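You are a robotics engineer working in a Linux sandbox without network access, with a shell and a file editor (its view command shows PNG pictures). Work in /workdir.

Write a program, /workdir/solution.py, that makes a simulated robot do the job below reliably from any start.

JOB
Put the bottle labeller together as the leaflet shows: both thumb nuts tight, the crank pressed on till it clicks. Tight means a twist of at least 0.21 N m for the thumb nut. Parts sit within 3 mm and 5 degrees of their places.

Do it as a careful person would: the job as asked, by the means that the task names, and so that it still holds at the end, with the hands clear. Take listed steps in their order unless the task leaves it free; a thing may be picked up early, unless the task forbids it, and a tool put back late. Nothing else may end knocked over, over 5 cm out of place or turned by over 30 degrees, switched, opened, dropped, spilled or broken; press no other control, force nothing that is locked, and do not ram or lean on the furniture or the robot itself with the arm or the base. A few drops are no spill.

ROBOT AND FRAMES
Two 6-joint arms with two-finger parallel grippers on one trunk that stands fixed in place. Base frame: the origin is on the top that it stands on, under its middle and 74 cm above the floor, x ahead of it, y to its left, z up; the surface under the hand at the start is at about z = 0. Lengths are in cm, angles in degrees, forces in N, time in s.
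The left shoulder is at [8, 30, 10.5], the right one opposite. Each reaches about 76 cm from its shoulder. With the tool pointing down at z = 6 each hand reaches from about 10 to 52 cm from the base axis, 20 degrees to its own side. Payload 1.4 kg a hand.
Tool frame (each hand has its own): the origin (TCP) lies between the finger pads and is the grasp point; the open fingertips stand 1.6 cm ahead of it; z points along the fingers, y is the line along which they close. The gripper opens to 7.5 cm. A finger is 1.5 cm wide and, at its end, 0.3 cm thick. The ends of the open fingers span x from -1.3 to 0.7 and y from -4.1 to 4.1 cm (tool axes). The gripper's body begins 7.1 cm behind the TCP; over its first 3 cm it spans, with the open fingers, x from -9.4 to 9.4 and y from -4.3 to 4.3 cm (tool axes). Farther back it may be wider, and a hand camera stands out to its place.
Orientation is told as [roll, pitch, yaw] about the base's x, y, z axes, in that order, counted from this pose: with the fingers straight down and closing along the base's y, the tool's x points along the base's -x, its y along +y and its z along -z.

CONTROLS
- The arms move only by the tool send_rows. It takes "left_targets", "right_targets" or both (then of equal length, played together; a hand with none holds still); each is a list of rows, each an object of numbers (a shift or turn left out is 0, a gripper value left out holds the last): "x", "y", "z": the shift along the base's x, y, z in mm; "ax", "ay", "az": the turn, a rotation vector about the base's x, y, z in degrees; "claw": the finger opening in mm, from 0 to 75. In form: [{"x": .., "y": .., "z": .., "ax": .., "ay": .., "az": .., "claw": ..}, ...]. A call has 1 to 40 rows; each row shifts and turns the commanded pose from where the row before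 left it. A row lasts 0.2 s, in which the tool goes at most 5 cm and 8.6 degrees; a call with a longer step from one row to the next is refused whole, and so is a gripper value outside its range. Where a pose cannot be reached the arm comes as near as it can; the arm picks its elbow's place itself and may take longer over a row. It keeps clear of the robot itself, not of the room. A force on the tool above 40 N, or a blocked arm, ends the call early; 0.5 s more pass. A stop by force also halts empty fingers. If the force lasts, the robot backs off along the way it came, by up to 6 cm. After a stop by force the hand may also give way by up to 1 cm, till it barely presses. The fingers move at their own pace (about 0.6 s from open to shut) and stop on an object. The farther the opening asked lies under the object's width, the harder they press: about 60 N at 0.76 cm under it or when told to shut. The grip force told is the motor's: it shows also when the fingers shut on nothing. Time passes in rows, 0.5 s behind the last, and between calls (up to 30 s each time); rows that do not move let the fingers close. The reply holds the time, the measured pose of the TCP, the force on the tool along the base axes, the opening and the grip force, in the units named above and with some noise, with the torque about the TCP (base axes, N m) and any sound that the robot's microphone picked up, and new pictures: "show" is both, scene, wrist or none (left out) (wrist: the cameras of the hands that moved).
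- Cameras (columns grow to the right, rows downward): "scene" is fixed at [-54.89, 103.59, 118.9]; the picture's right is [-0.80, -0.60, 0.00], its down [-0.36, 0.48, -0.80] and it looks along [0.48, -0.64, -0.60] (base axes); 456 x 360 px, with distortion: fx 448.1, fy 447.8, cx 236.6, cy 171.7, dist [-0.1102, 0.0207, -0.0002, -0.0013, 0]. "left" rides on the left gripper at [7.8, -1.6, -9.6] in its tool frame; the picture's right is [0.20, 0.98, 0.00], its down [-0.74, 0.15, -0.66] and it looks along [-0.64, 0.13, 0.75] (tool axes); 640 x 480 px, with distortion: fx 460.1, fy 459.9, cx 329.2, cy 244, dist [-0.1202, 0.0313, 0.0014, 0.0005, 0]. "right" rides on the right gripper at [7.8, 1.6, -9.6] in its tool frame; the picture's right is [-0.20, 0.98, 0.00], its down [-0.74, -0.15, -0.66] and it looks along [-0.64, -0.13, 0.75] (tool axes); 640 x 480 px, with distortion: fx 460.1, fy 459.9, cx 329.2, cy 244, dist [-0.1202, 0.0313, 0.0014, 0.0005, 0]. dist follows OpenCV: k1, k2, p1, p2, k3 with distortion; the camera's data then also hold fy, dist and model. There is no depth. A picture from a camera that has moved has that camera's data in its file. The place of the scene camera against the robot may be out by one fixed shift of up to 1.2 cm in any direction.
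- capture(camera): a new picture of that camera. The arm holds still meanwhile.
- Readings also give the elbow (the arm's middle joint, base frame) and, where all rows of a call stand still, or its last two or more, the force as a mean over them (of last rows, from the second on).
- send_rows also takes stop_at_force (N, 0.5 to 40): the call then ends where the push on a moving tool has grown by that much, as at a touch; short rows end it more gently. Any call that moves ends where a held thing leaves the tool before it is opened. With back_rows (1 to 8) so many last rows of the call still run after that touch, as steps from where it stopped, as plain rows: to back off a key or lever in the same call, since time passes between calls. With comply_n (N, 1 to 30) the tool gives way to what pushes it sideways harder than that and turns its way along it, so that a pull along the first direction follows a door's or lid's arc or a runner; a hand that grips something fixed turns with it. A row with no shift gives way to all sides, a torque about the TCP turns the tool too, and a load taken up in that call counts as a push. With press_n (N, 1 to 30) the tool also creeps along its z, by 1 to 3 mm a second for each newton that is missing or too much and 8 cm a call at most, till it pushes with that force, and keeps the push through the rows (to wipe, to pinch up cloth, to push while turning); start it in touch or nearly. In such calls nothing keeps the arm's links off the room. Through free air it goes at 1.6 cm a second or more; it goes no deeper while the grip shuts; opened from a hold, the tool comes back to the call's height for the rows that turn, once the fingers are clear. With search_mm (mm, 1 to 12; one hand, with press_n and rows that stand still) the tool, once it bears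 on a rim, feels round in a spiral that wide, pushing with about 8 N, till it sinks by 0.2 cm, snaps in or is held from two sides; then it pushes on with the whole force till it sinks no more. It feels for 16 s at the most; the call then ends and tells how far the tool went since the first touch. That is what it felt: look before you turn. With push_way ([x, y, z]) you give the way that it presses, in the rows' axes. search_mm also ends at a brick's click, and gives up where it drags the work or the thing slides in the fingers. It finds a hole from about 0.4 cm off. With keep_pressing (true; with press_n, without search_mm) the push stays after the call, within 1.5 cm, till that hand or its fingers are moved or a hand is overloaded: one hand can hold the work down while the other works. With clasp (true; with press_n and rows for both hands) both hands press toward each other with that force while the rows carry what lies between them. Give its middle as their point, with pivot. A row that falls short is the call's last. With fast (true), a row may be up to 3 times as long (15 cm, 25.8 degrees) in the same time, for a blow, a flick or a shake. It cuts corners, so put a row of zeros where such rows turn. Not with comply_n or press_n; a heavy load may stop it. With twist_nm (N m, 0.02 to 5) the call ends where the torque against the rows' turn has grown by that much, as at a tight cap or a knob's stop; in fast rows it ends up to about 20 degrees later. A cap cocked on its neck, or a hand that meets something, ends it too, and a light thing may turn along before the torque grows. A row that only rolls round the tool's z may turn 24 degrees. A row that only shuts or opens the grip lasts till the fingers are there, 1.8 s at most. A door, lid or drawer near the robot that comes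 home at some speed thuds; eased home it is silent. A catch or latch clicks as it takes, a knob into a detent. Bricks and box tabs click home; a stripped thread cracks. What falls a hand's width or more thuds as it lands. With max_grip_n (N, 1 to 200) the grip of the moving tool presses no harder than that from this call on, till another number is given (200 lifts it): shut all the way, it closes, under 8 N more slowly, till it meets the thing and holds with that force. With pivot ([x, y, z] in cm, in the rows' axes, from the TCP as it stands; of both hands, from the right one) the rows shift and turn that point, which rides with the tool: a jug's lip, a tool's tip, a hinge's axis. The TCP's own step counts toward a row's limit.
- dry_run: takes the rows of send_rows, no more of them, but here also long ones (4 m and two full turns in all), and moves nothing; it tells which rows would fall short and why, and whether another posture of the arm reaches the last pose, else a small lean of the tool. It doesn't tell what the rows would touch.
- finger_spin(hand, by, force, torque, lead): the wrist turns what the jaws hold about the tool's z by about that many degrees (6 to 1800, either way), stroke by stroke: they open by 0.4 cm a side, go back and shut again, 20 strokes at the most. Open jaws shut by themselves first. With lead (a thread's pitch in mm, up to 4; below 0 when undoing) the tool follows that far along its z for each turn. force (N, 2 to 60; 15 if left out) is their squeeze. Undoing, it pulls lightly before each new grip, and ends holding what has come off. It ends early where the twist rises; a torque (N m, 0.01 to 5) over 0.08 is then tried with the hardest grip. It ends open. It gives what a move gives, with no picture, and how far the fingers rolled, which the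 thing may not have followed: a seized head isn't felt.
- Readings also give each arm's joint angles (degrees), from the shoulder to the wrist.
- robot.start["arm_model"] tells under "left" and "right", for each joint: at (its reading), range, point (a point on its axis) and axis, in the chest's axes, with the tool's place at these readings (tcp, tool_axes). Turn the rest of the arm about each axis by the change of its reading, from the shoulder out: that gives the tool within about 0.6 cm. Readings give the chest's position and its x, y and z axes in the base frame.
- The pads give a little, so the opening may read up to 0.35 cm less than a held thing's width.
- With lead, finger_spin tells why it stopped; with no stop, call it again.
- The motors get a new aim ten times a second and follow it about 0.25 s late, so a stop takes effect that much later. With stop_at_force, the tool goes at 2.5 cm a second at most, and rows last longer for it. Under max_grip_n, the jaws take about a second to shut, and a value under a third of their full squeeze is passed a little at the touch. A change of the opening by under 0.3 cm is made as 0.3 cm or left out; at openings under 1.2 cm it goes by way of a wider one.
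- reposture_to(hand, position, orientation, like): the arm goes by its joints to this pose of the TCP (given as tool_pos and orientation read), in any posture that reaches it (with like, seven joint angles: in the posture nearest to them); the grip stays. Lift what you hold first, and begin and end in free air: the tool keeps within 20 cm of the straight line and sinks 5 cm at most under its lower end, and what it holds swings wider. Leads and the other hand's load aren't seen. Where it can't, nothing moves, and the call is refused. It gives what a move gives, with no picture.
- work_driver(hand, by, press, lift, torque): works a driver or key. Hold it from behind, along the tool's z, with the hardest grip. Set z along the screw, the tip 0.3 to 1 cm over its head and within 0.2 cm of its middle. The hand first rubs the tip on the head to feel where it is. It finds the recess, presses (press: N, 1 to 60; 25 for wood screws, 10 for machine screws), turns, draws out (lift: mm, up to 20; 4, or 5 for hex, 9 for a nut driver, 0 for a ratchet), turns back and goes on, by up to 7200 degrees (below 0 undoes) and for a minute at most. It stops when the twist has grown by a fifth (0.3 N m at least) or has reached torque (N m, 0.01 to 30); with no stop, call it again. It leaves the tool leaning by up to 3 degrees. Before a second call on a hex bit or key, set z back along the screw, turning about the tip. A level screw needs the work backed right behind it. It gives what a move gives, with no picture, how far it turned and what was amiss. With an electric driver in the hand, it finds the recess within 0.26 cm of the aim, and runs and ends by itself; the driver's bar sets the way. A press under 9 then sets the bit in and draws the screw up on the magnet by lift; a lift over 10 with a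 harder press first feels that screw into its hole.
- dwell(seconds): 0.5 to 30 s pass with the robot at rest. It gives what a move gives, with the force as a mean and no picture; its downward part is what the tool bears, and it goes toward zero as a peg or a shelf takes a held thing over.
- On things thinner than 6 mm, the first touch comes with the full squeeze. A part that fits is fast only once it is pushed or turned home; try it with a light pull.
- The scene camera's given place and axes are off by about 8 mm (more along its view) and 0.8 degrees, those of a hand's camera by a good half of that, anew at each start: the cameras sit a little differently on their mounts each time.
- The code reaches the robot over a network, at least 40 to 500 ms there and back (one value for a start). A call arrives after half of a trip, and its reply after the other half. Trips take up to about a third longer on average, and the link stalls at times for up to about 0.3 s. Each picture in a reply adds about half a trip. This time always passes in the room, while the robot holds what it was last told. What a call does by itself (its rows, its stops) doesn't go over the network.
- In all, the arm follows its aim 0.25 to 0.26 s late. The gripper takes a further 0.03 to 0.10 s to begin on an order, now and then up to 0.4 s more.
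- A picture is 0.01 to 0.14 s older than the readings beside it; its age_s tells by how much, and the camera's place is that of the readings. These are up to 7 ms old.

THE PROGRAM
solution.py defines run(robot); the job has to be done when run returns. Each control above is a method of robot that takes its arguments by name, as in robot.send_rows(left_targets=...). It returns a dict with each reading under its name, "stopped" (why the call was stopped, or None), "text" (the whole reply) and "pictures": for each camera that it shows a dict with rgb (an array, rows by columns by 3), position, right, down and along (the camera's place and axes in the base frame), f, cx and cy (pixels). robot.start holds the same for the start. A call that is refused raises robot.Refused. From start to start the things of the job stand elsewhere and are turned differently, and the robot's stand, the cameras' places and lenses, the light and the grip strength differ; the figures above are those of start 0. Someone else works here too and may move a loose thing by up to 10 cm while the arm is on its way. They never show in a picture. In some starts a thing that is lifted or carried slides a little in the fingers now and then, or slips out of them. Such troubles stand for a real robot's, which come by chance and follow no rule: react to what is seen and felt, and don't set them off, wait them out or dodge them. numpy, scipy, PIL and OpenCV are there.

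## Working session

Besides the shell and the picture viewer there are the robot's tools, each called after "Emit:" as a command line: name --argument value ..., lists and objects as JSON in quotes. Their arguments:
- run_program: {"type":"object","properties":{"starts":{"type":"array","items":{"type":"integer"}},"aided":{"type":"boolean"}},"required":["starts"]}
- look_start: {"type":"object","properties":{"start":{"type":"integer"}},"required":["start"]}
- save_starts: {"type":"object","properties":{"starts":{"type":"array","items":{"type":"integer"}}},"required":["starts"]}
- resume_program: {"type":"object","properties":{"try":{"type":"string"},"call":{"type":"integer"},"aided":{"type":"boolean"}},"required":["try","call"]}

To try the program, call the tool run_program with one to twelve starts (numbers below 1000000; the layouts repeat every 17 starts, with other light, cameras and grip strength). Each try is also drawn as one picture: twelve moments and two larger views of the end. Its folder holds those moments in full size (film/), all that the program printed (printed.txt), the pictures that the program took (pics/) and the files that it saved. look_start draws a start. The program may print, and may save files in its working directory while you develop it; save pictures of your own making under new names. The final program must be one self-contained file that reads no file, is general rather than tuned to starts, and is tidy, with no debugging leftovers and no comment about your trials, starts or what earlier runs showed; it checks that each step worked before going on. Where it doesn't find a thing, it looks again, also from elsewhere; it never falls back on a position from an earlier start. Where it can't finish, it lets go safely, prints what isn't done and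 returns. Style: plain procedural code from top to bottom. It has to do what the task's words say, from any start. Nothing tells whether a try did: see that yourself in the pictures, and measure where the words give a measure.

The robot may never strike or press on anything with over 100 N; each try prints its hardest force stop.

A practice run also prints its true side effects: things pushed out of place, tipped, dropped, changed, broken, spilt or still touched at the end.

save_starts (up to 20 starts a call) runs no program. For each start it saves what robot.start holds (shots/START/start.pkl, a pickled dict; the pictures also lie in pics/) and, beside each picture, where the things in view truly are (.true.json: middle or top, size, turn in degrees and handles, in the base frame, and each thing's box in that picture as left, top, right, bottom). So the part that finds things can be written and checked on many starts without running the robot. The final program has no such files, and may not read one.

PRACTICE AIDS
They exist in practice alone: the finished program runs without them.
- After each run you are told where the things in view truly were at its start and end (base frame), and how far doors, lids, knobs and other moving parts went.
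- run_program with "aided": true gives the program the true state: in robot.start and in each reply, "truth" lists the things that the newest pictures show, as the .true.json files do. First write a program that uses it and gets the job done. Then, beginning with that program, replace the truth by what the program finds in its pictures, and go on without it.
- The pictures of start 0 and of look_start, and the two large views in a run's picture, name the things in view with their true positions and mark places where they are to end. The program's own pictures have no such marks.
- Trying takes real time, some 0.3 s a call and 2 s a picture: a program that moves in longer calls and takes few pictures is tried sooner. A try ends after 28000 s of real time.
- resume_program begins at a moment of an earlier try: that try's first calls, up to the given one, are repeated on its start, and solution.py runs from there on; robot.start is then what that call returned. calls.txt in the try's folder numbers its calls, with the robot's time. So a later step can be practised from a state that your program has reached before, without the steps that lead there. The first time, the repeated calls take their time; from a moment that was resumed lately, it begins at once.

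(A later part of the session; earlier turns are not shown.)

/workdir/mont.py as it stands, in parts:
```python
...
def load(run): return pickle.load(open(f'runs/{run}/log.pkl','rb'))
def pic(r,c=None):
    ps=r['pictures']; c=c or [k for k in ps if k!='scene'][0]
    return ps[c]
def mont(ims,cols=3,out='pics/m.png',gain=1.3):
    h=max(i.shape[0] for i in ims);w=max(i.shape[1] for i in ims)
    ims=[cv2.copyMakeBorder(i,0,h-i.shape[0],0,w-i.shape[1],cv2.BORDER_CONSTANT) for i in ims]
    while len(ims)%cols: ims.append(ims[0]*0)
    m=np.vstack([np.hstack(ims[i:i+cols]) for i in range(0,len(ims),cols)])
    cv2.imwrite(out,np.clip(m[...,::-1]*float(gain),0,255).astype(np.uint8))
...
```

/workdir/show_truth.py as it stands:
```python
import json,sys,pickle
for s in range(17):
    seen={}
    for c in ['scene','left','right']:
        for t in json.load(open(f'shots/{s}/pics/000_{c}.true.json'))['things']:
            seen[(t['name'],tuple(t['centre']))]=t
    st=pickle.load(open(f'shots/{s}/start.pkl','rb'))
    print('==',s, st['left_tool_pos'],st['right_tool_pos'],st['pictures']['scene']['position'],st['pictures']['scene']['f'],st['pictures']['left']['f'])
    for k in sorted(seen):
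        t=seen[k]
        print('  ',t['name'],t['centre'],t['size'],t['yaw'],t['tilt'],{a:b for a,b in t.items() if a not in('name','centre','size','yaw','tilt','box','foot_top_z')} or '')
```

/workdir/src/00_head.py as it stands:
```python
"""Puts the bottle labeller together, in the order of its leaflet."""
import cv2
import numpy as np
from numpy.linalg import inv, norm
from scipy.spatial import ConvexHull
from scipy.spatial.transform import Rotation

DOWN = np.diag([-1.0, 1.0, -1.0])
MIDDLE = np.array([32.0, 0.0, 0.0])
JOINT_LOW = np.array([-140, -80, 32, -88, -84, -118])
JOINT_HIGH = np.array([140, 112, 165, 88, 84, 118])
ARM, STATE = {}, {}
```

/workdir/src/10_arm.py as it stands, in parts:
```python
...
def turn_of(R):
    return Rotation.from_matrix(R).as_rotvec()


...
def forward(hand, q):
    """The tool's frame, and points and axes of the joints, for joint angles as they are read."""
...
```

```bash
cd /workdir; cat > t7.py <<'E'
import pickle,numpy as np
exec(open('src/00_head.py').read()); exec(open('src/10_arm.py').read())
A,out=pickle.load(open('runs/006_start3/out.pkl','rb')); ARM.update(A)
np.set_printoptions(precision=2,suppress=True,linewidth=200)
for mode in range(4):
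    print('mode',mode)
    for m,q,rec in out:
        if m!=mode: continue
        T=forward('right',q)[0]
        e=[norm((forward('right',r[1])[0]-T)[:3,3])*10 for r in rec[:8]]
        a=[np.degrees(norm(turn_of(forward('right',r[1])[0][:3,:3]@T[:3,:3].T))) for r in rec[:8]]
        print(' mm',np.array(e),'deg',np.array(a))
for m,q,rec in out[:10]:
    T=forward('right',q)[0]
    print(m,[ (np.round((forward('right',r[1])[0]-T)[:3,3]*10,1)).tolist() for r in rec[7:]])
for m,q,rec in out[:3]:
    print(m)
    for a,b in rec: print(np.degrees(a-q),np.degrees(b-q))
E
python3 t7.py
```

```text
mode 0
 mm [1.13 0.7  0.79 0.72 1.26 0.4  0.16 0.13] deg [0.59 0.33 0.37 0.37 0.29 0.21 0.21 0.2 ]
 mm [2.03 0.91 0.86 0.5  0.28 0.34 0.6  1.14] deg [0.25 0.33 0.34 0.2  0.17 0.12 0.12 0.22]
 mm [4.36 0.29 0.27 0.19 0.22 0.96 1.3  0.96] deg [0.89 0.1  0.1  0.1  0.04 0.37 0.56 0.27]
 mm [2.72 1.12 0.65 1.17 0.51 0.54 0.36 0.73] deg [0.63 0.12 0.22 0.3  0.24 0.24 0.08 0.17]
 mm [4.53 1.19 2.13 0.5  1.09 1.03 0.97 0.57] deg [0.61 0.37 0.53 0.33 0.25 0.21 0.11 0.2 ]
 mm [4.06 1.32 0.7  0.45 1.25 1.41 1.51 1.27] deg [0.52 0.17 0.03 0.03 0.2  0.18 0.31 0.23]
mode 1
 mm [1.26 1.09 0.74 1.49 1.48 2.46 1.41 1.25] deg [0.32 0.32 0.45 0.23 0.37 0.45 0.15 0.18]
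 mm [1.04 0.35 0.7  0.63 0.79 0.63 0.63 0.58] deg [0.19 0.19 0.36 0.25 0.26 0.13 0.13 0.13]
 mm [2.08 2.03 1.26 1.88 1.87 0.93 0.83 1.65] deg [1.04 0.31 0.75 0.29 0.28 0.23 0.24 0.17]
 mm [2.28 0.87 0.43 0.39 0.58 0.56 0.33 0.43] deg [0.61 0.13 0.3  0.26 0.17 0.18 0.18 0.12]
 mm [7.97 2.   1.75 1.06 0.7  0.77 0.73 0.37] deg [1.24 0.32 0.42 0.27 0.32 0.14 0.31 0.3 ]
 mm [2.52 0.68 0.5  1.29 0.77 0.75 0.72 0.59] deg [0.5  0.14 0.11 0.65 0.47 0.13 0.13 0.18]
mode 2
 mm [3.37 1.01 0.78 0.31 0.85 0.21 0.4  0.42] deg [0.69 0.19 0.14 0.32 0.24 0.2  0.17 0.17]
 mm [2.8  1.59 1.48 1.31 2.5  3.31 1.87 1.87] deg [0.7  0.22 0.22 0.22 0.27 0.5  0.25 0.28]
 mm [1.83 1.99 1.   0.62 0.93 0.82 0.88 0.95] deg [0.54 0.08 0.08 0.05 0.05 0.16 0.16 0.16]
 mm [3.01 2.59 1.18 0.85 0.43 0.34 0.33 0.46] deg [0.8  0.32 0.25 0.09 0.09 0.09 0.06 0.05]
 mm [2.9  2.5  2.25 0.79 1.46 1.59 1.04 0.81] deg [0.51 0.45 0.24 0.21 0.33 0.42 0.21 0.23]
 mm [2.78 3.63 1.21 1.06 3.42 0.92 1.6  1.39] deg [0.69 0.3  0.15 0.22 0.45 0.37 0.5  0.26]
mode 3
 mm [2.21 0.91 1.03 0.28 1.24 0.63 0.28 0.16] deg [0.69 0.38 0.35 0.45 0.15 0.17 0.15 0.22]
 mm [3.19 2.45 0.63 0.27 0.43 1.06 1.19 0.26] deg [0.41 0.33 0.14 0.14 0.11 0.27 0.37 0.13]
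 mm [2.58 0.54 1.77 1.07 0.86 0.92 1.05 1.08] deg [0.29 0.15 0.15 0.19 0.15 0.24 0.13 0.43]
 mm [2.34 0.7  1.3  1.23 0.83 0.25 0.5  0.36] deg [0.39 0.32 0.13 0.18 0.18 0.23 0.18 0.18]
 mm [2.52 1.15 0.97 1.62 1.22 1.69 1.18 1.05] deg [0.52 0.22 0.12 0.05 0.32 0.21 0.19 0.3 ]
 mm [4.   0.67 1.45 0.76 1.7  1.82 1.04 0.63] deg [0.77 0.26 0.19 0.27 0.13 0.33 0.16 0.3 ]
0 [[0.0, -0.1, 0.1], [1.6, 0.4, -1.4], [1.5, -0.1, -5.7], [1.5, 0.3, -9.5], [1.2, 0.5, -14.1], [2.0, 1.0, -17.8]]
1 [[-0.4, -0.0, -1.2], [1.0, 0.6, -2.1], [0.1, 0.4, -7.2], [0.1, 0.4, -10.1], [-0.6, 0.1, -14.8], [-0.3, 0.1, -18.1]]
2 [[0.1, 0.4, -0.1], [2.0, 0.6, -2.3], [1.4, 1.0, -6.5], [1.8, 0.7, -9.9], [1.4, 0.4, -14.2], [2.1, 0.9, -17.7]]
3 [[-0.1, -0.1, -0.0], [0.7, 0.1, -1.2], [0.4, 0.1, -5.0], [0.7, -0.0, -9.1], [-0.3, -0.2, -13.1], [0.6, -0.1, -16.4]]
0 [[1.0, 0.3, 0.4], [1.8, -0.1, -2.8], [1.6, 1.1, -6.8], [1.4, 0.4, -11.3], [2.1, 0.5, -15.0], [1.5, 0.8, -18.9]]
1 [[0.2, 0.5, 0.1], [-0.5, 0.1, -3.7], [-0.3, 0.1, -6.9], [-0.5, 0.0, -11.4], [-1.2, -0.1, -16.1], [-0.6, -0.5, -19.3]]
2 [[-0.8, -0.5, -1.6], [0.4, 0.4, -3.7], [0.1, 0.3, -7.0], [0.2, 0.3, -11.9], [-0.3, -0.5, -17.9], [-0.4, -0.7, -22.3]]
3 [[0.2, 0.1, -0.2], [1.8, 0.5, -1.2], [0.7, -0.0, -5.4], [1.3, 0.5, -9.6], [1.4, 0.3, -13.0], [1.2, -0.1, -17.8]]
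0 [[-0.1, -0.6, 0.7], [1.8, -0.2, -0.5], [1.1, 0.3, -5.5], [1.5, 0.2, -9.5], [0.7, 0.2, -13.9], [0.1, 0.3, -17.8]]
1 [[0.4, -0.1, -1.6], [1.2, -0.5, -5.7], [0.3, -0.6, -9.8], [0.7, 0.0, -13.3], [0.2, -0.3, -18.3], [0.3, 0.1, -22.0]]
0
[ 0.  0.  0.  0.  0. -0.] [ 0.01  0.45 -0.51  0.54  0.33  0.07]
[-0.01 -0.45  0.51 -0.54 -0.33 -0.07] [ 0.09 -0.31  0.39 -0.39  0.17  0.1 ]
[-0.1  -0.14  0.11 -0.15 -0.5  -0.17] [-0.11 -0.25  0.34 -0.31 -0.31 -0.19]
[ 0.01  0.1  -0.23  0.16 -0.19  0.02] [-0.17 -0.23  0.34 -0.31 -0.33 -0.25]
[ 0.18  0.34 -0.57  0.46  0.14  0.27] [ 0.11 -0.04  0.03  0.18 -0.17 -0.01]
[ 0.07  0.38 -0.6   0.28  0.31  0.28] [ 0.04  0.05 -0.09  0.14  0.16  0.13]
[ 0.03  0.33 -0.51  0.14  0.14  0.15] [ 0.09  0.08 -0.09  0.11  0.18  0.17]
[-0.06  0.24 -0.42  0.03 -0.03 -0.02] [-0.09  0.05 -0.06  0.06 -0.06  0.1 ]
[-0.06  0.15  0.55 -0.85 -0.03 -0.02] [-0.03  0.08  0.29 -0.65 -0.01  0.17]
[-0.06  0.07  1.52 -1.73 -0.03 -0.02] [-0.16 -0.06  1.37 -1.58 -0.01  0.15]
[-0.06  0.    2.47 -2.62 -0.03 -0.02] [-0.12  0.    2.18 -2.33 -0.11  0.08]
[-0.06 -0.05  3.42 -3.51 -0.03 -0.02] [-0.03 -0.03  3.24 -3.26 -0.06  0.17]
[-0.06 -0.09  4.35 -4.41 -0.03 -0.02] [ 0.11  0.02  4.06 -4.25  0.03  0.21]
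1
[ 0.  0.  0.  0. -0.  0.] [-0.05 -0.49  0.43 -0.21 -0.14  0.  ]
[ 0.03  0.45 -0.4   0.25  0.2  -0.  ] [-0.1  -0.46  0.41 -0.23 -0.15 -0.05]
[ 0.21  0.87 -0.79  0.51  0.4   0.04] [ 0.02  0.44 -0.55  0.47  0.26  0.06]
[ 0.2   0.46 -0.3   0.08  0.12 -0.11] [-0.15  0.36 -0.48  0.3   0.13 -0.1 ]
[ 0.4   0.11  0.13 -0.23 -0.07  0.07] [ 0.33  0.36 -0.44  0.24  0.23  0.08]
[ 0.07 -0.25  0.54 -0.5  -0.33 -0.09] [ 0.07  0.2   0.29 -0.15 -0.25 -0.09]
[-0.08 -0.49  0.24 -0.3  -0.05  0.07] [ 0.01  0.    0.31 -0.32  0.01  0.15]
[-0.08 -0.49 -0.08  0.03 -0.05 -0.14] [ 0.02  0.    0.29 -0.19  0.02  0.17]
[-0.08 -0.56  0.92 -0.9  -0.05 -0.14] [-0.04  0.05  0.39 -0.64 -0.03  0.11]
[-0.08 -0.62  1.91 -1.83 -0.05 -0.14] [ 0.02 -0.05  1.7  -1.65  0.01  0.17]
[-0.08 -0.66  2.87 -2.75 -0.05 -0.14] [ 0.02 -0.17  2.51 -2.43 -0.01  0.17]
[-0.08 -0.69  3.81 -3.67 -0.05 -0.14] [ 0.04 -0.29  3.74 -3.45  0.01  0.19]
[-0.08 -0.7   4.74 -4.58 -0.05 -0.14] [ 0.02 -0.25  4.43 -4.19  0.01  0.17]
2
[0. 0. 0. 0. 0. 0.] [ 0.29  0.45  0.18 -0.35  0.03 -0.34]
[0. 0. 0. 0. 0. 0.] [ 0.05 -0.09  0.02  0.16 -0.09 -0.08]
[-0.05  0.09 -0.02 -0.16  0.09  0.08] [-0.06 -0.06  0.02  0.14 -0.09 -0.08]
[ 0.    0.15 -0.05 -0.3   0.18  0.16] [ 0.1  -0.09  0.04 -0.09  0.18 -0.13]
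[-0.09  0.23 -0.09 -0.21 -0.    0.29] [-0.05 -0.06  0.01 -0.09  0.19  0.02]
[-0.04  0.3  -0.1  -0.12 -0.19  0.27] [-0.07 -0.04  0.07 -0.03 -0.1   0.11]
[ 0.03  0.33 -0.17 -0.1  -0.09  0.16] [ 0.   -0.07  0.09 -0.12 -0.11  0.07]
[ 0.03  0.41 -0.26  0.02  0.02  0.09] [-0.   -0.05  0.07 -0.12 -0.11  0.07]
[ 0.03  0.35  0.71 -0.9   0.02  0.09] [-0.01 -0.04  0.5  -0.97 -0.06  0.07]
[ 0.03  0.31  1.67 -1.81  0.02  0.09] [ 0.09 -0.02  1.45 -1.75 -0.03  0.17]
[ 0.03  0.29  2.61 -2.73  0.02  0.09] [ 0.02 -0.06  2.27 -2.61 -0.05  0.1 ]
[ 0.03  0.27  3.54 -3.64  0.02  0.09] [-0.01 -0.09  3.29 -3.51 -0.04  0.07]
[ 0.03  0.28  4.44 -4.55  0.02  0.09] [ 0.05 -0.02  3.98 -4.38 -0.05  0.12]
```

```bash
cd /workdir; cat t4.py; cat t6.py | head -80; cat mont.py; cat explore_head.py; python3 show_truth.py | head -60
```

```text
from vis1 import *; from mont import *
import pickle
P0=dict(hx=8,hy=12.6,h=1.2,sx0=-.5,sx1=4.9,sy0=-11.9,sy1=-10.1,sz=2.8,ox0=.1,ox1=4.3,oy0=-11.3,oy1=-10.7,wx=3.6,wy=-4.5,wa=.5,wz=6.8,wr=.4,wt=8,
 px=-5,p1=.4,p2=-3.2,p3=-6.8,p4=-10.4,pr=.4,pz=7.3,qr=.7,qz=6.4,qt=8.8,tr=.4,ax=1.8,ay=7.2,ar=.6,az=8,at=9.5)
def deck(p):
    g=type('o',(),p)
    return dict(box=[(-g.hx,g.hx,-g.hy,g.hy,0,g.h),(g.sx0,g.sx1,g.sy0,g.sy1,g.h,g.sz),(g.wx-g.wa,g.wx+g.wa,g.wy-g.wa,g.wy+g.wa,g.h,g.wz)],slot=[(g.ox0,g.ox1,g.oy0,g.oy1,g.sz)],
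      cyl=[(g.px,g.p1,g.pr,g.h,g.pz),(g.px,g.p2,g.pr,g.h,g.pz),(g.px,g.p4,g.pr,g.h,g.pz),(g.px,g.p3,g.qr,g.h,g.qz),(g.px,g.p3,g.tr,g.qz,g.qt),(g.ax,g.ay,g.ar,g.h,g.az),(g.ax,g.ay,g.tr,g.az,g.at),(g.wx,g.wy,g.wr,g.wz,g.wt)])
def shape_ba(items,make,p,reaches,fixed=(),sig=0.3,ds=0.25,prior=(1,0.05)):
    keys=[k for k in p if k not in fixed]; p0=dict(p)
    for re in reaches:
        m=make(p); A=np.diag(np.full(len(keys),1/sig**2)); b=np.array([(p0[k]-p[k])/sig**2 for k in keys]); sc=[]
        for it in items:
            v=it['v']; it['R'],it['t'],s=fit(v,m,it['R'],it['t'],(re,re),ds,prior); R,t=it['R'],it['t']; sc.append(s)
            P,u,n,idx=outline(v,m,R,t,ds); d,w=match(v,u,n,re); Jp=jac(v,P,n,P.mean(0)); eye=(v['t']-t)@R; Q=edges(m,eye,ds)[0]; Js=[]
            for k in keys:
                for e in(1e-4,-1e-4):
                    Q2=edges(make({**p,k:p[k]+e}),eye,ds)[0]
                    if Q2.shape==Q.shape: break
                Js.append((Jp[:,:3]*((Q2-Q)[idx]@R.T/e)).sum(1) if Q2.shape==Q.shape else 0*d)
            Js=np.array(Js).T; w=w/(1+(d/(0.35*re))**2)**2
            Hp=np.linalg.inv(Jp.T@(Jp*w[:,None])+np.eye(6)); B=Js.T@(Jp*w[:,None])
            A+=Js.T@(Js*w[:,None])-B@Hp@B.T; b+=Js.T@(w*d)-B@Hp@(Jp.T@(w*d))
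        x=np.linalg.solve(A,b); p={**p,**{k:p[k]+x[i] for i,k in enumerate(keys)}}
        print(re,round(np.mean(sc),3),round(np.abs(x).max(),3))
    return p
def coarse(v,m,R,t,rad=40):
    g=np.sqrt(sum(cv2.Sobel(v['ft'],cv2.CV_32F,*o)**2 for o in((1,0),(0,1))).sum(2))/8
    gx=cv2.Sobel(v['ft'][...,0],cv2.CV_32F,1,0)/8; gy=cv2.Sobel(v['ft'][...,0],cv2.CV_32F,0,1)/8
    k=1/(gx*gx+gy*gy+.02**2); A=cv2.GaussianBlur((gx*gx-gy*gy)*k,(0,0),2); B=cv2.GaussianBlur(2*gx*gy*k,(0,0),2)
    P,u,n,_=outline(v,m,R,t); best=(-1e9,)
    o=np.stack(np.meshgrid(np.arange(-rad,rad+1,2),np.arange(-rad,rad+1,2)),-1).reshape(-1,2)
    q=(u[None]+o[:,None]).astype(np.float32)
    s=(cv2.remap(A,q[...,0],q[...,1],1)*(n[:,0]**2-n[:,1]**2)+cv2.remap(B,q[...,0],q[...,1],1)*2*n[:,0]*n[:,1]).mean(1)
    d=o[s.argmax()]; z=((P-v['t'])@v['R'])[:,2].mean()
    return t+v['R']@np.r_[d*z/v['f'],0]
if __name__=='__main__':
    items=[]
    for run,y in(('005_start0',-15),('005_start9',-15),('005_start5',-20),('005_start15',-15)):
        L=load(run); mount=fit_mount([hview(L[31],'right')])[0]
        for i in range(2,29):
            v=hview(L[i],'right',mount); R=rot(L[i]['right_orientation']); v['R']=R@mount[0]; v['t']=R@mount[1]+L[i]['right_tool_pos']
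            m=deck({k:x+1e-3 for k,x in P0.items()}); t0=np.array([34.5,y,0]); t=coarse(v,m,np.eye(3),t0); R,t,s=fit(v,m,np.eye(3),t,(10,8,5,3,3))
            items.append(dict(v=v,R=R,t=t,s=s,run=run,i=i,t0=t0))
    print(np.round([it['s'] for it in items],2))
    p=shape_ba(items,deck,{k:x+(1e-3*np.random.rand() if k not in('hx','hy') else 0) for k,x in P0.items()},(6,5,4,4,3,3,2,2),fixed=('hx','hy','at'))
    print({k:round(float(x),2) for k,x in p.items()})
    pickle.dump((p,[{**it,'v':{k:x for k,x in it['v'].items() if k not in('rgb','ft','ok')}} for it in items]),open('ba.pkl','wb'))
    mont([draw(it['v'],[(deck(p),it['R'],it['t'])],2)[:700,100:1100] for it in (items[0],items[35],items[60],items[95])],2)
from vis1 import *; from mont import *; from kin import *
import pickle
np.set_printoptions(linewidth=200,suppress=True,precision=2)
p,items=pickle.load(open('ba.pkl','rb'))
Ls={}; D=[]
for it in items:
    run=it['run']
    if run not in Ls: Ls[run]=load(run)
    L=Ls[run]; m=L[0]['arm_model']['right']; v=it['v']; r=L[it['i']]
    if it['s']<0.5 or 'cmd' not in r: continue
    Rc=it['R'].T@v['R']; tc=it['R'].T@(v['t']-it['t'])*0.997+it['t0']-(0,0,0.07)
    Rt=Rc@v['mount'][0].T; pt=tc-Rt@v['mount'][1]
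    pr=np.array(r['right_tool_pos']);Rr=rot(r['right_orientation'])
    qr=ik(m,pr,Rr,v['q']); qc=ik(m,np.array(r['cmd'][0]),rot(r['cmd'][1]),v['q']); qp=np.array(L[it['i']-1]['right_joint angles'])[J]
    _,_,ax,pts=fk(m,qr); Jm=np.vstack([np.cross(ax,pr-pts).T,ax.T])*np.pi/180
    g=np.array([0,0,-1.]); hand=pr+Rr@np.array([-3,0,-12.])
    tau=lambda j,c,ms: ms*np.cross(c-pts[j],g)@ax[j]*0.098
    T=np.array([sum(tau(j,c,ms) for c,ms,k in((hand,1.0,5),(pts[3],.6,2),((pts[2]+pts[3])/2,.6,2),((pts[1]+pts[2])/2,1.4,1)) if j<=k) for j in range(6)])
    D.append(dict(run=run,e=np.r_[pt-pr,Ro.from_matrix(Rt@Rr.T).as_rotvec()],J=Jm,R=Rr,lag=qc-qr,dq=qr-qp,T=T,q=qr))
runs=list(Ls); Wt=np.r_[[1/0.05]*3,[1/np.radians(.15)]*3]
def go(name,shared,per):
    A=[];b=[]
    for d in D:
        S=np.hstack([np.zeros((6,0))]+[f(d) for f in shared]); Pp=np.hstack([f(d) for f in per])
        A.append(np.hstack([S]+[Pp*(d['run']==r) for r in runs])*Wt[:,None]); b.append(d['e']*Wt)
    A=np.vstack(A);b=np.concatenate(b); x=np.linalg.solve(A.T@A+np.eye(A.shape[1])*.5,A.T@b)
    r=((b-A@x).reshape(-1,6)/Wt); r[:,3:]*=57.3
    print(name,'rms',r.std(0),'max',np.abs(r).max(0)); print('   shared',x[:S.shape[1]]); print(x[S.shape[1]:].reshape(4,-1))
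off=lambda d:d['J']
mt=lambda d:np.vstack([d['R'],np.zeros((3,3))])*.1
mr=lambda d:np.vstack([np.zeros((3,3)),d['R']])*np.radians(.3)
flex=lambda d:d['J']*d['T']
bl=lambda d:d['J']*np.tanh(d['dq']/1)
lag=lambda d:d['J']*d['lag']
sg=lambda d:d['J']*np.tanh(d['T']/0.1)
go('off',[],[off])
go('off+m',[],[off,mt,mr])
go('flex',[flex],[off,mt,mr])
go('flex bl',[flex,bl],[off,mt,mr])
go('flex lag',[flex,lag],[off,mt,mr])
go('flex bl lag sg',[flex,bl,lag,sg],[off,mt,mr])
go('per',[bl,lag,sg],[off,mt,mr,flex])
print(np.array([d['T'] for d in D[:26]]).T)
print('lag',np.mean([np.abs(d['lag']) for d in D],0),np.mean([d['lag']*np.sign(d['dq']) for d in D],0))
print('-----')
import builtins
def go2(name,shared,per,show=False):
    A=[];b=[]
    for d in D:
        S=np.hstack([np.zeros((6,0))]+[f(d) for f in shared]); Pp=np.hstack([f(d) for f in per])
        A.append(np.hstack([S]+[Pp*(d['run']==r) for r in runs])*Wt[:,None]); b.append(d['e']*Wt)
    A=np.vstack(A);b=np.concatenate(b); x=np.linalg.solve(A.T@A+np.eye(A.shape[1])*.5,A.T@b)
    r=((b-A@x).reshape(-1,6)/Wt); r[:,3:]*=57.3
    print(name,'rms',r.std(0),'max',np.abs(r).max(0)); print('   shared',x[:S.shape[1]]); print(x[S.shape[1]:].reshape(4,-1))
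    if show:
        for d,e in zip(D,r):
            if d['run'] in(runs[0],runs[3]): print(np.round(d['q']),e,np.sign(d['dq']))
lin=lambda d:d['J']*(d['q']-[25,0,95,80,90,0])/57.3
base=lambda d:np.vstack([np.eye(3),np.zeros((3,3))])*.1
def baser(d):
    return np.vstack([np.cross(np.eye(3),d['p']-[34.5,-15,0]).T,np.eye(3)])*np.radians(.5)
for d in D: d['p']=fk(m,d['q'])[0]
go2('lin',[flex,bl],[off,mt,mr,lin])
go2('base',[flex,bl],[off,mt,mr,base,baser])
go2('both',[flex,bl,lin],[off,mt,mr,base,baser],True)
import sys,pickle,cv2,numpy as np
def load(run): return pickle.load(open(f'runs/{run}/log.pkl','rb'))
def pic(r,c=None):
    ps=r['pictures']; c=c or [k for k in ps if k!='scene'][0]
    return ps[c]
def mont(ims,cols=3,out='pics/m.png',gain=1.3):
    h=max(i.shape[0] for i in ims);w=max(i.shape[1] for i in ims)
    ims=[cv2.copyMakeBorder(i,0,h-i.shape[0],0,w-i.shape[1],cv2.BORDER_CONSTANT) for i in ims]
    while len(ims)%cols: ims.append(ims[0]*0)
    m=np.vstack([np.hstack(ims[i:i+cols]) for i in range(0,len(ims),cols)])
    cv2.imwrite(out,np.clip(m[...,::-1]*float(gain),0,255).astype(np.uint8))
if __name__=='__main__':
    L=load(sys.argv[1]); ims=[]
    for i in sys.argv[2:]:
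        im=pic(L[int(i)])['rgb'].copy(); cv2.putText(im,i,(5,20),0,0.7,(255,255,0),2); ims.append(im)
    mont(ims)
import numpy as np, pickle, cv2
from scipy.spatial.transform import Rotation as Ro
R0=np.diag([-1.,1,-1])
def rot(rpy): return Ro.from_euler('xyz',rpy,degrees=True).as_matrix()@R0
def pose(r,h): return np.array(r[h+'_tool_pos']),rot(r[h+'_orientation'])
LOG=[]; S={}
def note(r,h,tag=''):
    S['last']=r; LOG.append(r)
    extra=[k+': '+str(v) for k,v in r.items() if k.startswith(h+' hand') or 'sound' in k or (k=='stopped' and v)]
    print(len(LOG)-1,tag,h,r[h+'_tool_pos'],r[h+'_orientation'],'F',r[h+'_force'],'q',r[h+'_joint angles'],extra)
def go(h,p,rpy,claw=None,show='wrist',step=3.0):
    robot=S['robot']
    p0,Ra=S.get(h) or pose(S['last'],h); R=rot(rpy)
    d=np.array(p)-p0; rv=Ro.from_matrix(R@Ra.T).as_rotvec(degrees=True)
    n=int(max(2,np.ceil(np.linalg.norm(d)/step),np.ceil(np.linalg.norm(rv)/7)))
    row=dict(x=d[0]*10/n,y=d[1]*10/n,z=d[2]*10/n,ax=rv[0]/n,ay=rv[1]/n,az=rv[2]/n)
    if claw is not None: row['claw']=claw
    r=robot.send_rows(**{h+'_targets':[row]*n+[{}]*2},show=show)
    note(r,h,f'go {p} {rpy}')
    S[h]=None if any(k.startswith(h+' hand') for k in r) else (np.array(p,float),R)
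    return r
def rows(h,rs,**k):
    r=S['robot'].send_rows(**{h+'_targets':rs},**k); note(r,h,str(rs[0])); return r
== 0 [39.78, 29.62, 11.48] [20.6, -52.06, 11.96] [-54.89 103.59 118.9 ] 448.1 460.1
   bridge bar [23.6, -43.7, 2.0] [13.6, 2.6, 0.8] -87.0 0 
   crank [45.9, -57.9, 1.5] [2.4, 6.0, 4.5] -98.0 94 
   guide roller [33.8, -33.8, 3.3] [2.2, 2.2, 5.0] -133.0 0 
   guide roller [48.4, -41.1, 2.5] [2.2, 2.2, 5.0] -111.0 0 
   label reel [24.9, 24.9, 3.1] [5.8, 5.8, 4.5] -79.0 0 
   labeller deck [34.5, -15.0, 4.8] [25.2, 16.0, 9.5] -90.0 0 
   leaflet [60.9, -6.9, 13.3] [42.0, 19.3, 26.5] -89.0 0 
   parts board [32.7, -45.3, 1.1] [25.6, 25.6, 2.2] -87.0 0 
   parts board [34.5, 14.9, 0.4] [25.6, 25.6, 0.8] -92.0 0 
   peel plate [40.6, -53.9, 3.6] [4.0, 0.5, 5.6] -87.0 0 
   press roller [23.8, -55.2, 3.3] [3.2, 3.2, 5.0] -72.0 0 
   reel cover [45.1, 11.8, 1.9] [8.0, 8.0, 2.2] -1.0 0 
   reel plate [48.3, 25.6, 1.8] [10.0, 10.0, 2.2] -165.0 8 
   thumb nut [38.7, 28.3, 1.2] [3.0, 3.0, 1.4] 111.0 48 
   winding spool [35.4, -42.9, 3.5] [5.2, 5.2, 5.4] -169.0 0 
== 1 [39.64, 29.6, 11.5] [19.23, -62.49, 12.34] [-27.17  70.08 102.58] 448.1 460.1
   bridge bar [24.8, -44.0, 2.0] [13.6, 2.6, 0.8] -84.0 0 
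   crank [38.6, -43.6, 1.8] [2.4, 6.0, 4.5] -130.0 90 
   guide roller [18.3, -53.5, 1.1] [2.2, 2.2, 5.0] -80.0 90 
   guide roller [36.4, -32.2, 3.3] [2.2, 2.2, 5.0] 90.0 0 
   label reel [25.0, 23.7, 3.1] [5.8, 5.8, 4.5] -122.0 0 
   parts board [33.9, -45.1, 1.1] [25.6, 25.6, 2.2] -84.0 0 
   parts board [34.7, 16.9, 0.4] [25.6, 25.6, 0.8] -81.0 0 
   peel plate [42.3, -53.4, 3.6] [4.0, 0.5, 5.6] -84.0 0 
   press roller [27.1, -54.3, 3.3] [3.2, 3.2, 5.0] -102.0 0 
   reel cover [42.5, 11.1, 1.9] [8.0, 8.0, 2.2] -81.0 0 
   reel plate [39.8, 24.0, 1.9] [10.0, 10.0, 2.2] -81.0 0 
   thumb nut [28.5, 7.6, 1.5] [3.0, 3.0, 1.4] -121.0 0 
   winding spool [47.6, -54.2, 3.5] [5.2, 5.2, 5.4] -34.0 0 
== 2 [39.68, 29.6, 11.49] [22.03, -51.11, 11.92] [-19.94  72.6  109.68] 448.1 460.1
   bridge bar [23.1, -42.5, 2.0] [13.6, 2.6, 0.8] -91.0 0 
   crank [33.1, -52.6, 1.8] [2.4, 6.0, 4.5] -145.0 90 
   guide roller [25.8, -55.4, 3.3] [2.2, 2.2, 5.0] 174.0 0 
   guide roller [31.9, -34.1, 3.3] [2.2, 2.2, 5.0] -47.0 0 
   labeller deck [34.5, -15.0, 4.8] [25.2, 16.0, 9.5] -90.0 0 
   leaflet [60.8, -10.1, 13.3] [42.0, 19.3, 26.5] -90.0 0 
   parts board [32.1, -44.7, 1.1] [25.6, 25.6, 2.2] -91.0 0 
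   parts board [32.9, 16.7, 0.4] [25.6, 25.6, 0.8] -97.0 0 
   peel plate [39.4, -53.9, 3.6] [4.0, 0.5, 5.6] -91.0 0 
   press roller [49.8, -45.3, 1.5] [3.2, 3.2, 5.0] 88.0 90 
   reel plate [46.9, 25.5, 1.9] [10.0, 10.0, 2.2] -145.0 9 
   thumb nut [26.1, 9.6, 1.5] [3.0, 3.0, 1.4] -97.0 0 
   thumb nut [36.4, 24.9, 1.5] [3.0, 3.0, 1.4] 97.0 0 
   winding spool [33.0, -44.7, 3.5] [5.2, 5.2, 5.4] 161.0 0 
== 3 [39.67, 29.61, 12.67] [19.79, -52.45, 11.98] [-46.89  72.25 147.31] 448.1 460.1
   bridge bar [25.5, -42.0, 2.0] [13.6, 2.6, 0.8] -90.0 0 
   crank [32.3, -40.1, 1.8] [2.4, 6.0, 4.5] -179.0 90 
   guide roller [34.1, -28.9, 2.5] [2.2, 2.2, 5.0] 111.0 44 
   guide roller [46.2, -54.9, 3.3] [2.2, 2.2, 5.0] 179.0 0 
   label reel [24.7, 18.4, 3.1] [5.8, 5.8, 4.5] -169.0 0 
   labeller deck [34.5, -15.0, 4.8] [25.2, 16.0, 9.5] -90.0 0 
   leaflet [59.6, -4.7, 13.3] [42.0, 19.3, 26.5] -91.0 0 
   parts board [34.0, 14.2, 0.4] [25.6, 25.6, 0.8] -87.0 0 
   parts board [34.5, -44.0, 1.1] [25.6, 25.6, 2.2] -90.0 0 
   peel plate [42.0, -53.0, 3.6] [4.0, 0.5, 5.6] -90.0 0 
   press roller [37.9, -54.8, 3.3] [3.2, 3.2, 5.0] -126.0 0 
   reel cover [43.3, 6.1, 1.9] [8.0, 8.0, 2.2] 90.0 0 
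   reel plate [41.7, 27.8, 1.9] [10.0, 10.0, 2.2] -16.0 9 
   thumb nut [22.7, 4.4, 1.5] [3.0, 3.0, 1.4] 86.0 0 Traceback (most recent call last):
  File "/workdir/show_truth.py", line 11, in <module>
    print('  ',t['name'],t['centre'],t['size'],t['yaw'],t['tilt'],{a:b for a,b in t.items() if a not in('name','centre','size','yaw','tilt','box','foot_top_z')} or '')
    ~~~~~^^^^^^^^^^^^^^^^^^^^^^^^^^^^^^^^^^^^^^^^^^^^^^^^^^^^^^^^^^^^^^^^^^^^^^^^^^^^^^^^^^^^^^^^^^^^^^^^^^^^^^^^^^^^^^^^^^^^^^^^^^^^^^^^^^^^^^^^^^^^^^^^^^^^^^^^^^^^^^
BrokenPipeError: [Errno 32] Broken pipe
```

View /workdir/start0/pics/000_scene.png

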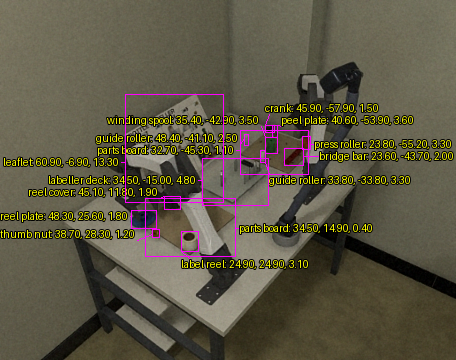

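```bash
cd /workdir; python3 mont.py 004_start0 0 2 4 6 8 10; python3 - <<'E'
import json,glob,pickle
print(open(glob.glob('shots/0/pics/*scene*.true.json')[0]).read()[:1800])
s=pickle.load(open('shots/0/start.pkl','rb'))
print(s.keys()); print({k:v for k,v in s['pictures']['right'].items() if k!='rgb'})
E
```

```text
{"time_s": 0.0, "things": [{"name": "reel plate", "centre": [48.3, 25.6, 1.8], "size": [10.0, 10.0, 2.2], "yaw": -165.0, "tilt": 8, "foot_top_z": [-0.2, 3.8], "box": [131, 210, 156, 228]}, {"name": "label reel", "centre": [24.9, 24.9, 3.1], "size": [5.8, 5.8, 4.5], "yaw": -79.0, "tilt": 0, "foot_top_z": [0.8, 5.3], "box": [181, 231, 198, 251]}, {"name": "reel cover", "centre": [45.1, 11.8, 1.9], "size": [8.0, 8.0, 2.2], "yaw": -1.0, "tilt": 0, "foot_top_z": [0.8, 3.0], "box": [164, 196, 180, 209]}, {"name": "guide roller", "centre": [33.8, -33.8, 3.3], "size": [2.2, 2.2, 5.0], "yaw": -133.0, "tilt": 0, "foot_top_z": [0.8, 5.8], "box": [260, 150, 265, 162]}, {"name": "guide roller", "centre": [48.4, -41.1, 2.5], "size": [2.2, 2.2, 5.0], "yaw": -111.0, "tilt": 0, "foot_top_z": [0.0, 5.0], "box": [244, 134, 248, 145]}, {"name": "press roller", "centre": [23.8, -55.2, 3.3], "size": [3.2, 3.2, 5.0], "yaw": -72.0, "tilt": 0, "foot_top_z": [0.8, 5.8], "box": [302, 136, 310, 149]}, {"name": "bridge bar", "centre": [23.6, -43.7, 2.0], "size": [13.6, 2.6, 0.8], "yaw": -87.0, "tilt": 0, "foot_top_z": [1.6, 2.4], "box": [284, 148, 303, 165]}, {"name": "peel plate", "centre": [40.6, -53.9, 3.6], "size": [4.0, 0.5, 5.6], "yaw": -87.0, "tilt": 0, "foot_top_z": [0.8, 6.4], "box": [272, 125, 277, 137]}, {"name": "winding spool", "centre": [35.4, -42.9, 3.5], "size": [5.2, 5.2, 5.4], "yaw": -169.0, "tilt": 0, "foot_top_z": [0.8, 6.2], "box": [265, 137, 277, 153]}, {"name":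 "thumb nut", "centre": [38.7, 28.3, 1.2], "size": [3.0, 3.0, 1.4], "yaw": 111.0, "tilt": 48, "foot_top_z": [-0.7, 3.0], "box": [152, 229, 159, 237]}, {"name": "crank", "centre": [45.9, -57.9, 1.5], "size": [2.4, 6.0, 4.5], "yaw": -98.0, "tilt": 94, "foot_top_z": [-0.7, 3.6], "box": [265, 125, 274, 132]}, {"name": "part
dict_keys(['stopped', 'text', 'time_s', 'left_tool_pos', 'left_orientation', 'left_force', 'left_moment', 'left_gripper_width', 'left_finger_force', 'left_joint angles', 'left_elbow', 'right_tool_pos', 'right_orientation', 'right_force', 'right_moment', 'right_gripper_width', 'right_finger_force', 'right_joint angles', 'right_elbow', 'chest position', 'chest axes', 'pictures', 'arm_model'])
{'position': array([ 12.81, -50.35,  21.56]), 'right': array([ 0.2049,  0.9787, -0.0114]), 'down': array([ 0.7416, -0.1476,  0.6544]), 'along': array([ 0.6387, -0.1426, -0.7561]), 'f': 460.1, 'cx': 329.2, 'cy': 244.0, 'fy': 459.9, 'dist': array([-0.1202,  0.0313,  0.0014,  0.0005,  0.    ]), 'model': 'radial', 'age_s': 0.1}
```

View /workdir/pics/m.png

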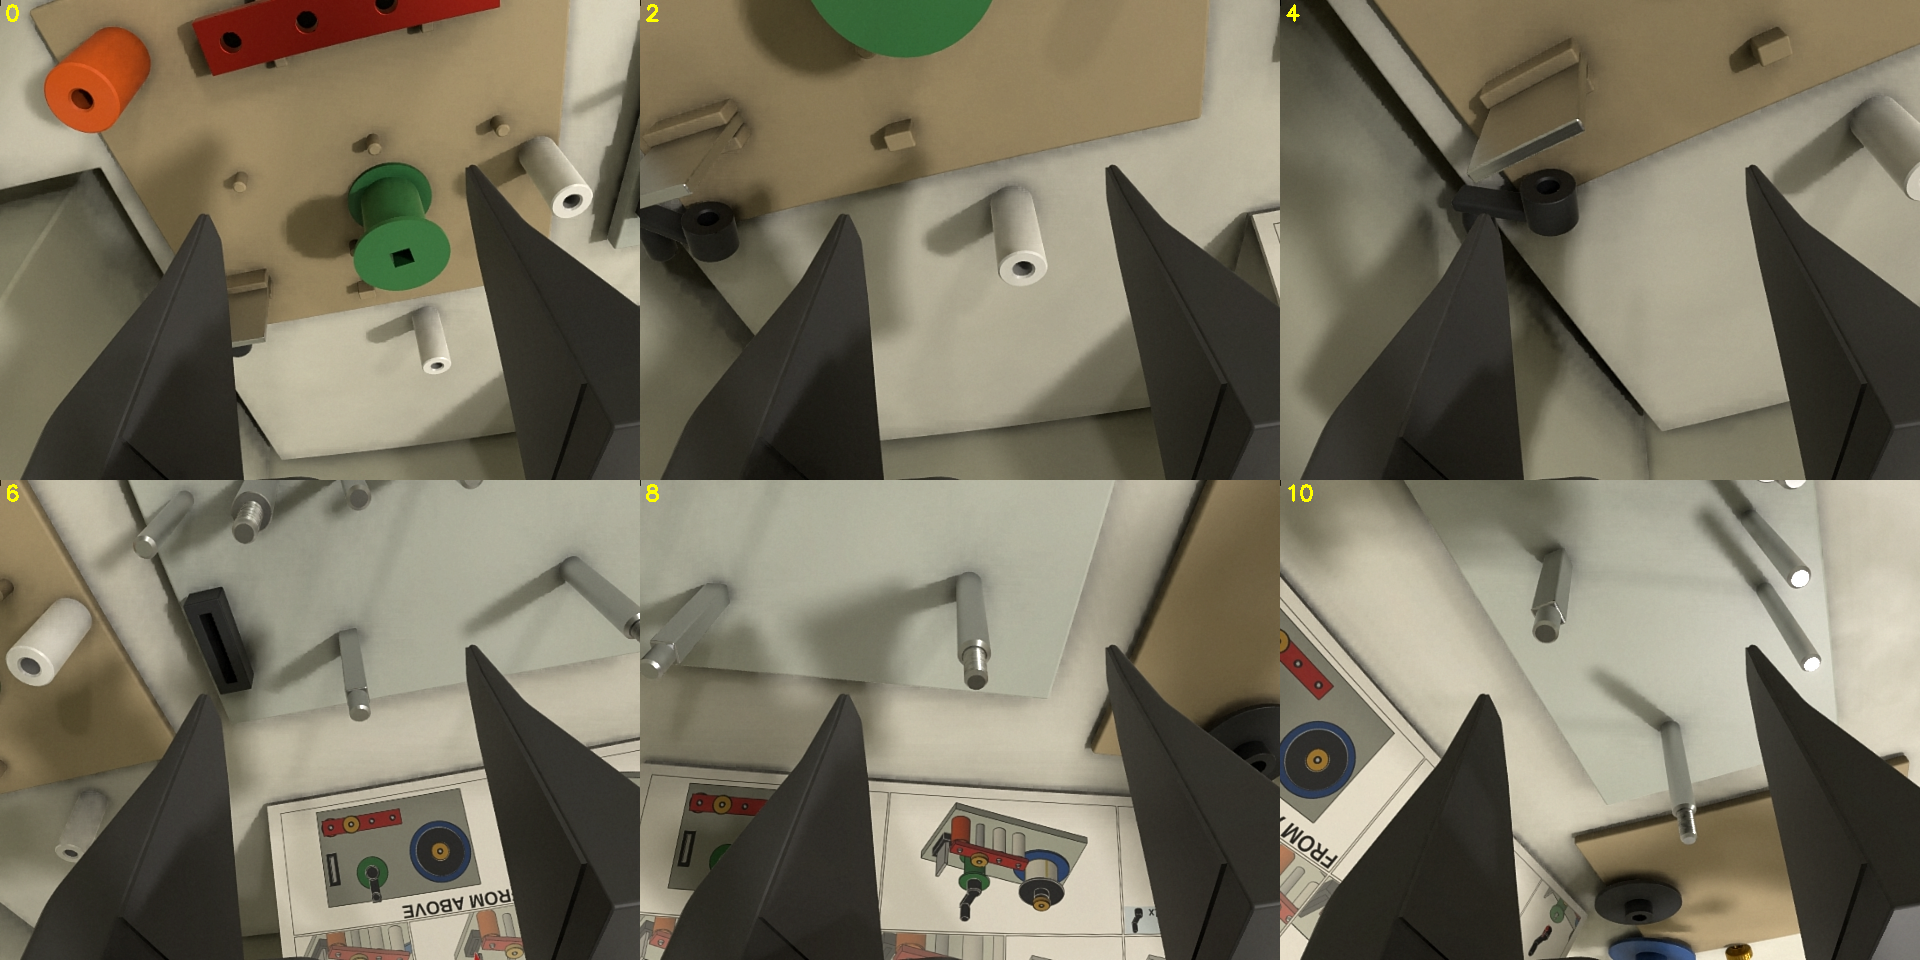

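```bash
cd /workdir; cat > layouts.py <<'E'
import json,glob
for s in range(17):
    T={}
    for f in glob.glob(f'shots/{s}/pics/*.true.json'):
        for t in json.load(open(f))['things']: T[(t['name'],tuple(t['centre']))]=t
    print(s,'|',' ; '.join(f"{t['name'].replace('thumb ','').replace('reel p','p').replace('reel c','c').replace(' roller','').replace('winding ','').replace('label ','')} {t['centre'][0]:.0f},{t['centre'][1]:.0f},{t['centre'][2]}"+(f" T{t['tilt']} y{t['yaw']:.0f}" if t['tilt']>2 else '') for k,t in sorted(T.items()) if t['name'] not in('leaflet','parts board','labeller deck','peel plate','bridge bar')))
E
python3 layouts.py
```

```text
0 | crank 46,-58,1.5 T94 y-98 ; guide 34,-34,3.3 ; guide 48,-41,2.5 ; reel 25,25,3.1 ; press 24,-55,3.3 ; cover 45,12,1.9 ; plate 48,26,1.8 T8 y-165 ; nut 39,28,1.2 T48 y111 ; spool 35,-43,3.5
1 | crank 39,-44,1.8 T90 y-130 ; guide 18,-54,1.1 T90 y-80 ; guide 36,-32,3.3 ; reel 25,24,3.1 ; press 27,-54,3.3 ; cover 42,11,1.9 ; plate 40,24,1.9 ; nut 28,8,1.5 ; spool 48,-54,3.5
2 | crank 33,-53,1.8 T90 y-145 ; guide 26,-55,3.3 ; guide 32,-34,3.3 ; press 50,-45,1.5 T90 y88 ; plate 47,26,1.9 T9 y-145 ; nut 26,10,1.5 ; nut 36,25,1.5 ; spool 33,-45,3.5
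3 | crank 32,-40,1.8 T90 y-179 ; guide 34,-29,2.5 T44 y111 ; guide 46,-55,3.3 ; reel 25,18,3.1 ; press 38,-55,3.3 ; cover 43,6,1.9 ; plate 42,28,1.9 T9 y-16 ; nut 23,4,1.5 ; nut 28,3,1.5 ; spool 49,-38,3.2 T12 y39
4 | crank 45,-34,1.8 T90 y59 ; guide 41,-29,2.0 T64 y-123 ; reel 28,26,3.1 ; press 42,-41,3.3 ; cover 34,7,1.9 ; plate 47,27,1.8 T8 y167 ; nut 21,8,1.5 ; nut 28,16,1.5 ; spool 26,-56,3.5
5 | crank 43,-52,1.8 T86 y-9 ; green roll-on bottle 54,15,-23.2 ; orange ball cup 45,24,-26.2 ; press 31,-52,3.3 ; purple ball cup 45,15,-26.2 ; purple roll-on bottle 54,24,-23.2 ; cover 20,5,1.5 T16 y-10 ; plate 42,23,1.8 T8 y-45 ; nut 26,23,0.8 T11 y0 ; spool 37,-41,3.5
6 | crank 36,-52,1.8 T90 y65 ; guide 27,-42,3.3 ; guide 48,-40,2.5 ; reel 21,26,3.1 ; press 33,-38,3.3 ; cover 39,8,1.9 ; plate 42,20,1.9 ; nut 21,5,1.5 ; nut 30,6,1.5 ; spool 41,-37,3.5
7 | crank 36,-44,1.8 T90 y60 ; guide 26,-54,3.3 ; guide 31,-29,2.0 T64 y-143 ; reel 22,8,3.1 ; press 36,-60,1.6 T91 y0 ; cover 22,24,1.9 ; plate 39,28,1.9 ; nut 29,11,1.5 ; nut 33,6,1.5 ; spool 42,-38,3.5
8 | crank 43,-41,1.8 T90 y133 ; guide 25,-54,3.3 ; guide 36,-29,2.4 T49 y9 ; reel 26,26,3.1 ; press 17,-50,1.5 T90 y-84 ; cover 42,12,1.9 ; plate 37,26,1.9 ; nut 27,17,1.5 ; nut 29,12,1.5 ; spool 49,-50,3.3 T14 y180
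9 | crank 40,-31,1.4 T90 y-6 ; guide 29,-38,3.3 ; guide 51,-41,1.1 T90 y-89 ; reel 22,20,3.1 ; press 37,-51,3.3 ; cover 41,9,1.9 ; plate 40,26,1.8 T8 y-129 ; nut 28,13,1.5 ; nut 31,8,1.5 ; spool 40,-38,3.5
10 | crank 38,-50,1.8 T90 y-48 ; guide 17,-42,1.1 T90 y-89 ; guide 28,-29,2.1 T61 y-7 ; reel 23,13,3.1 ; press 31,-51,3.3 ; cover 46,6,1.9 ; plate 39,23,1.9 ; nut 26,1,1.2 T48 y44 ; nut 34,0,1.1 T46 y-70 ; spool 49,-36,3.2 T13 y40
11 | crank 45,-49,1.5 T90 y9 ; guide 31,-52,3.3 ; guide 48,-55,1.1 T90 y96 ; press 29,-58,3.3 ; cover 41,-1,1.9 ; plate 22,11,1.9 ; nut 29,-1,1.5 ; spool 42,-38,3.5
12 | crank 41,-42,1.8 T90 y-139 ; guide 33,-38,3.3 ; guide 36,-58,2.5 ; reel 22,23,2.8 T13 y94 ; press 30,-52,3.3 ; cover 44,12,1.9 ; plate 42,25,1.9 ; nut 21,7,0.7 ; nut 32,6,1.5 ; spool 41,-33,3.5
13 | crank 35,-55,1.8 T90 y-49 ; guide 22,-34,1.1 T90 y-177 ; guide 44,-55,3.3 ; reel 34,22,2.9 T14 y8 ; press 23,-60,3.3 ; cover 37,-1,1.9 ; plate 46,22,1.8 T9 y174 ; nut 24,8,1.5 ; nut 47,9,1.5 ; spool 39,-38,3.5
14 | crank 34,-45,1.8 T90 y170 ; guide 27,-56,3.3 ; guide 34,-55,3.3 ; reel 25,25,3.1 ; press 46,-50,3.3 ; cover 36,8,1.9 ; plate 43,20,1.9 ; nut 28,11,1.5 ; nut 48,10,0.7 ; spool 44,-41,3.5
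15 | crank 26,-55,1.5 T89 y-94 ; guide 37,-34,3.3 ; guide 37,-44,3.3 ; reel 24,3,3.1 ; press 43,-60,1.5 T90 y-16 ; cover 36,5,1.9 ; plate 40,26,1.8 T8 y135 ; nut 20,14,1.5 ; nut 21,26,0.8 T11 y-119 ; spool 44,-36,3.5
16 | crank 38,-42,1.8 T90 y-171 ; guide 30,-44,3.3 ; guide 37,-36,3.3 ; reel 26,27,3.1 ; press 36,-54,3.3 ; plate 42,24,1.9 ; nut 21,4,1.1 T42 y-159 ; nut 27,2,1.2 T49 y170 ; spool 25,-56,3.5
```

```bash
cd /workdir; python3 - <<'E'
from mont import *
L=load('004_start0'); print(len(L))
mont([pic(L[i])['rgb'] for i in (63,64,65,66,67,3)],3)
E
```

```text
68
```

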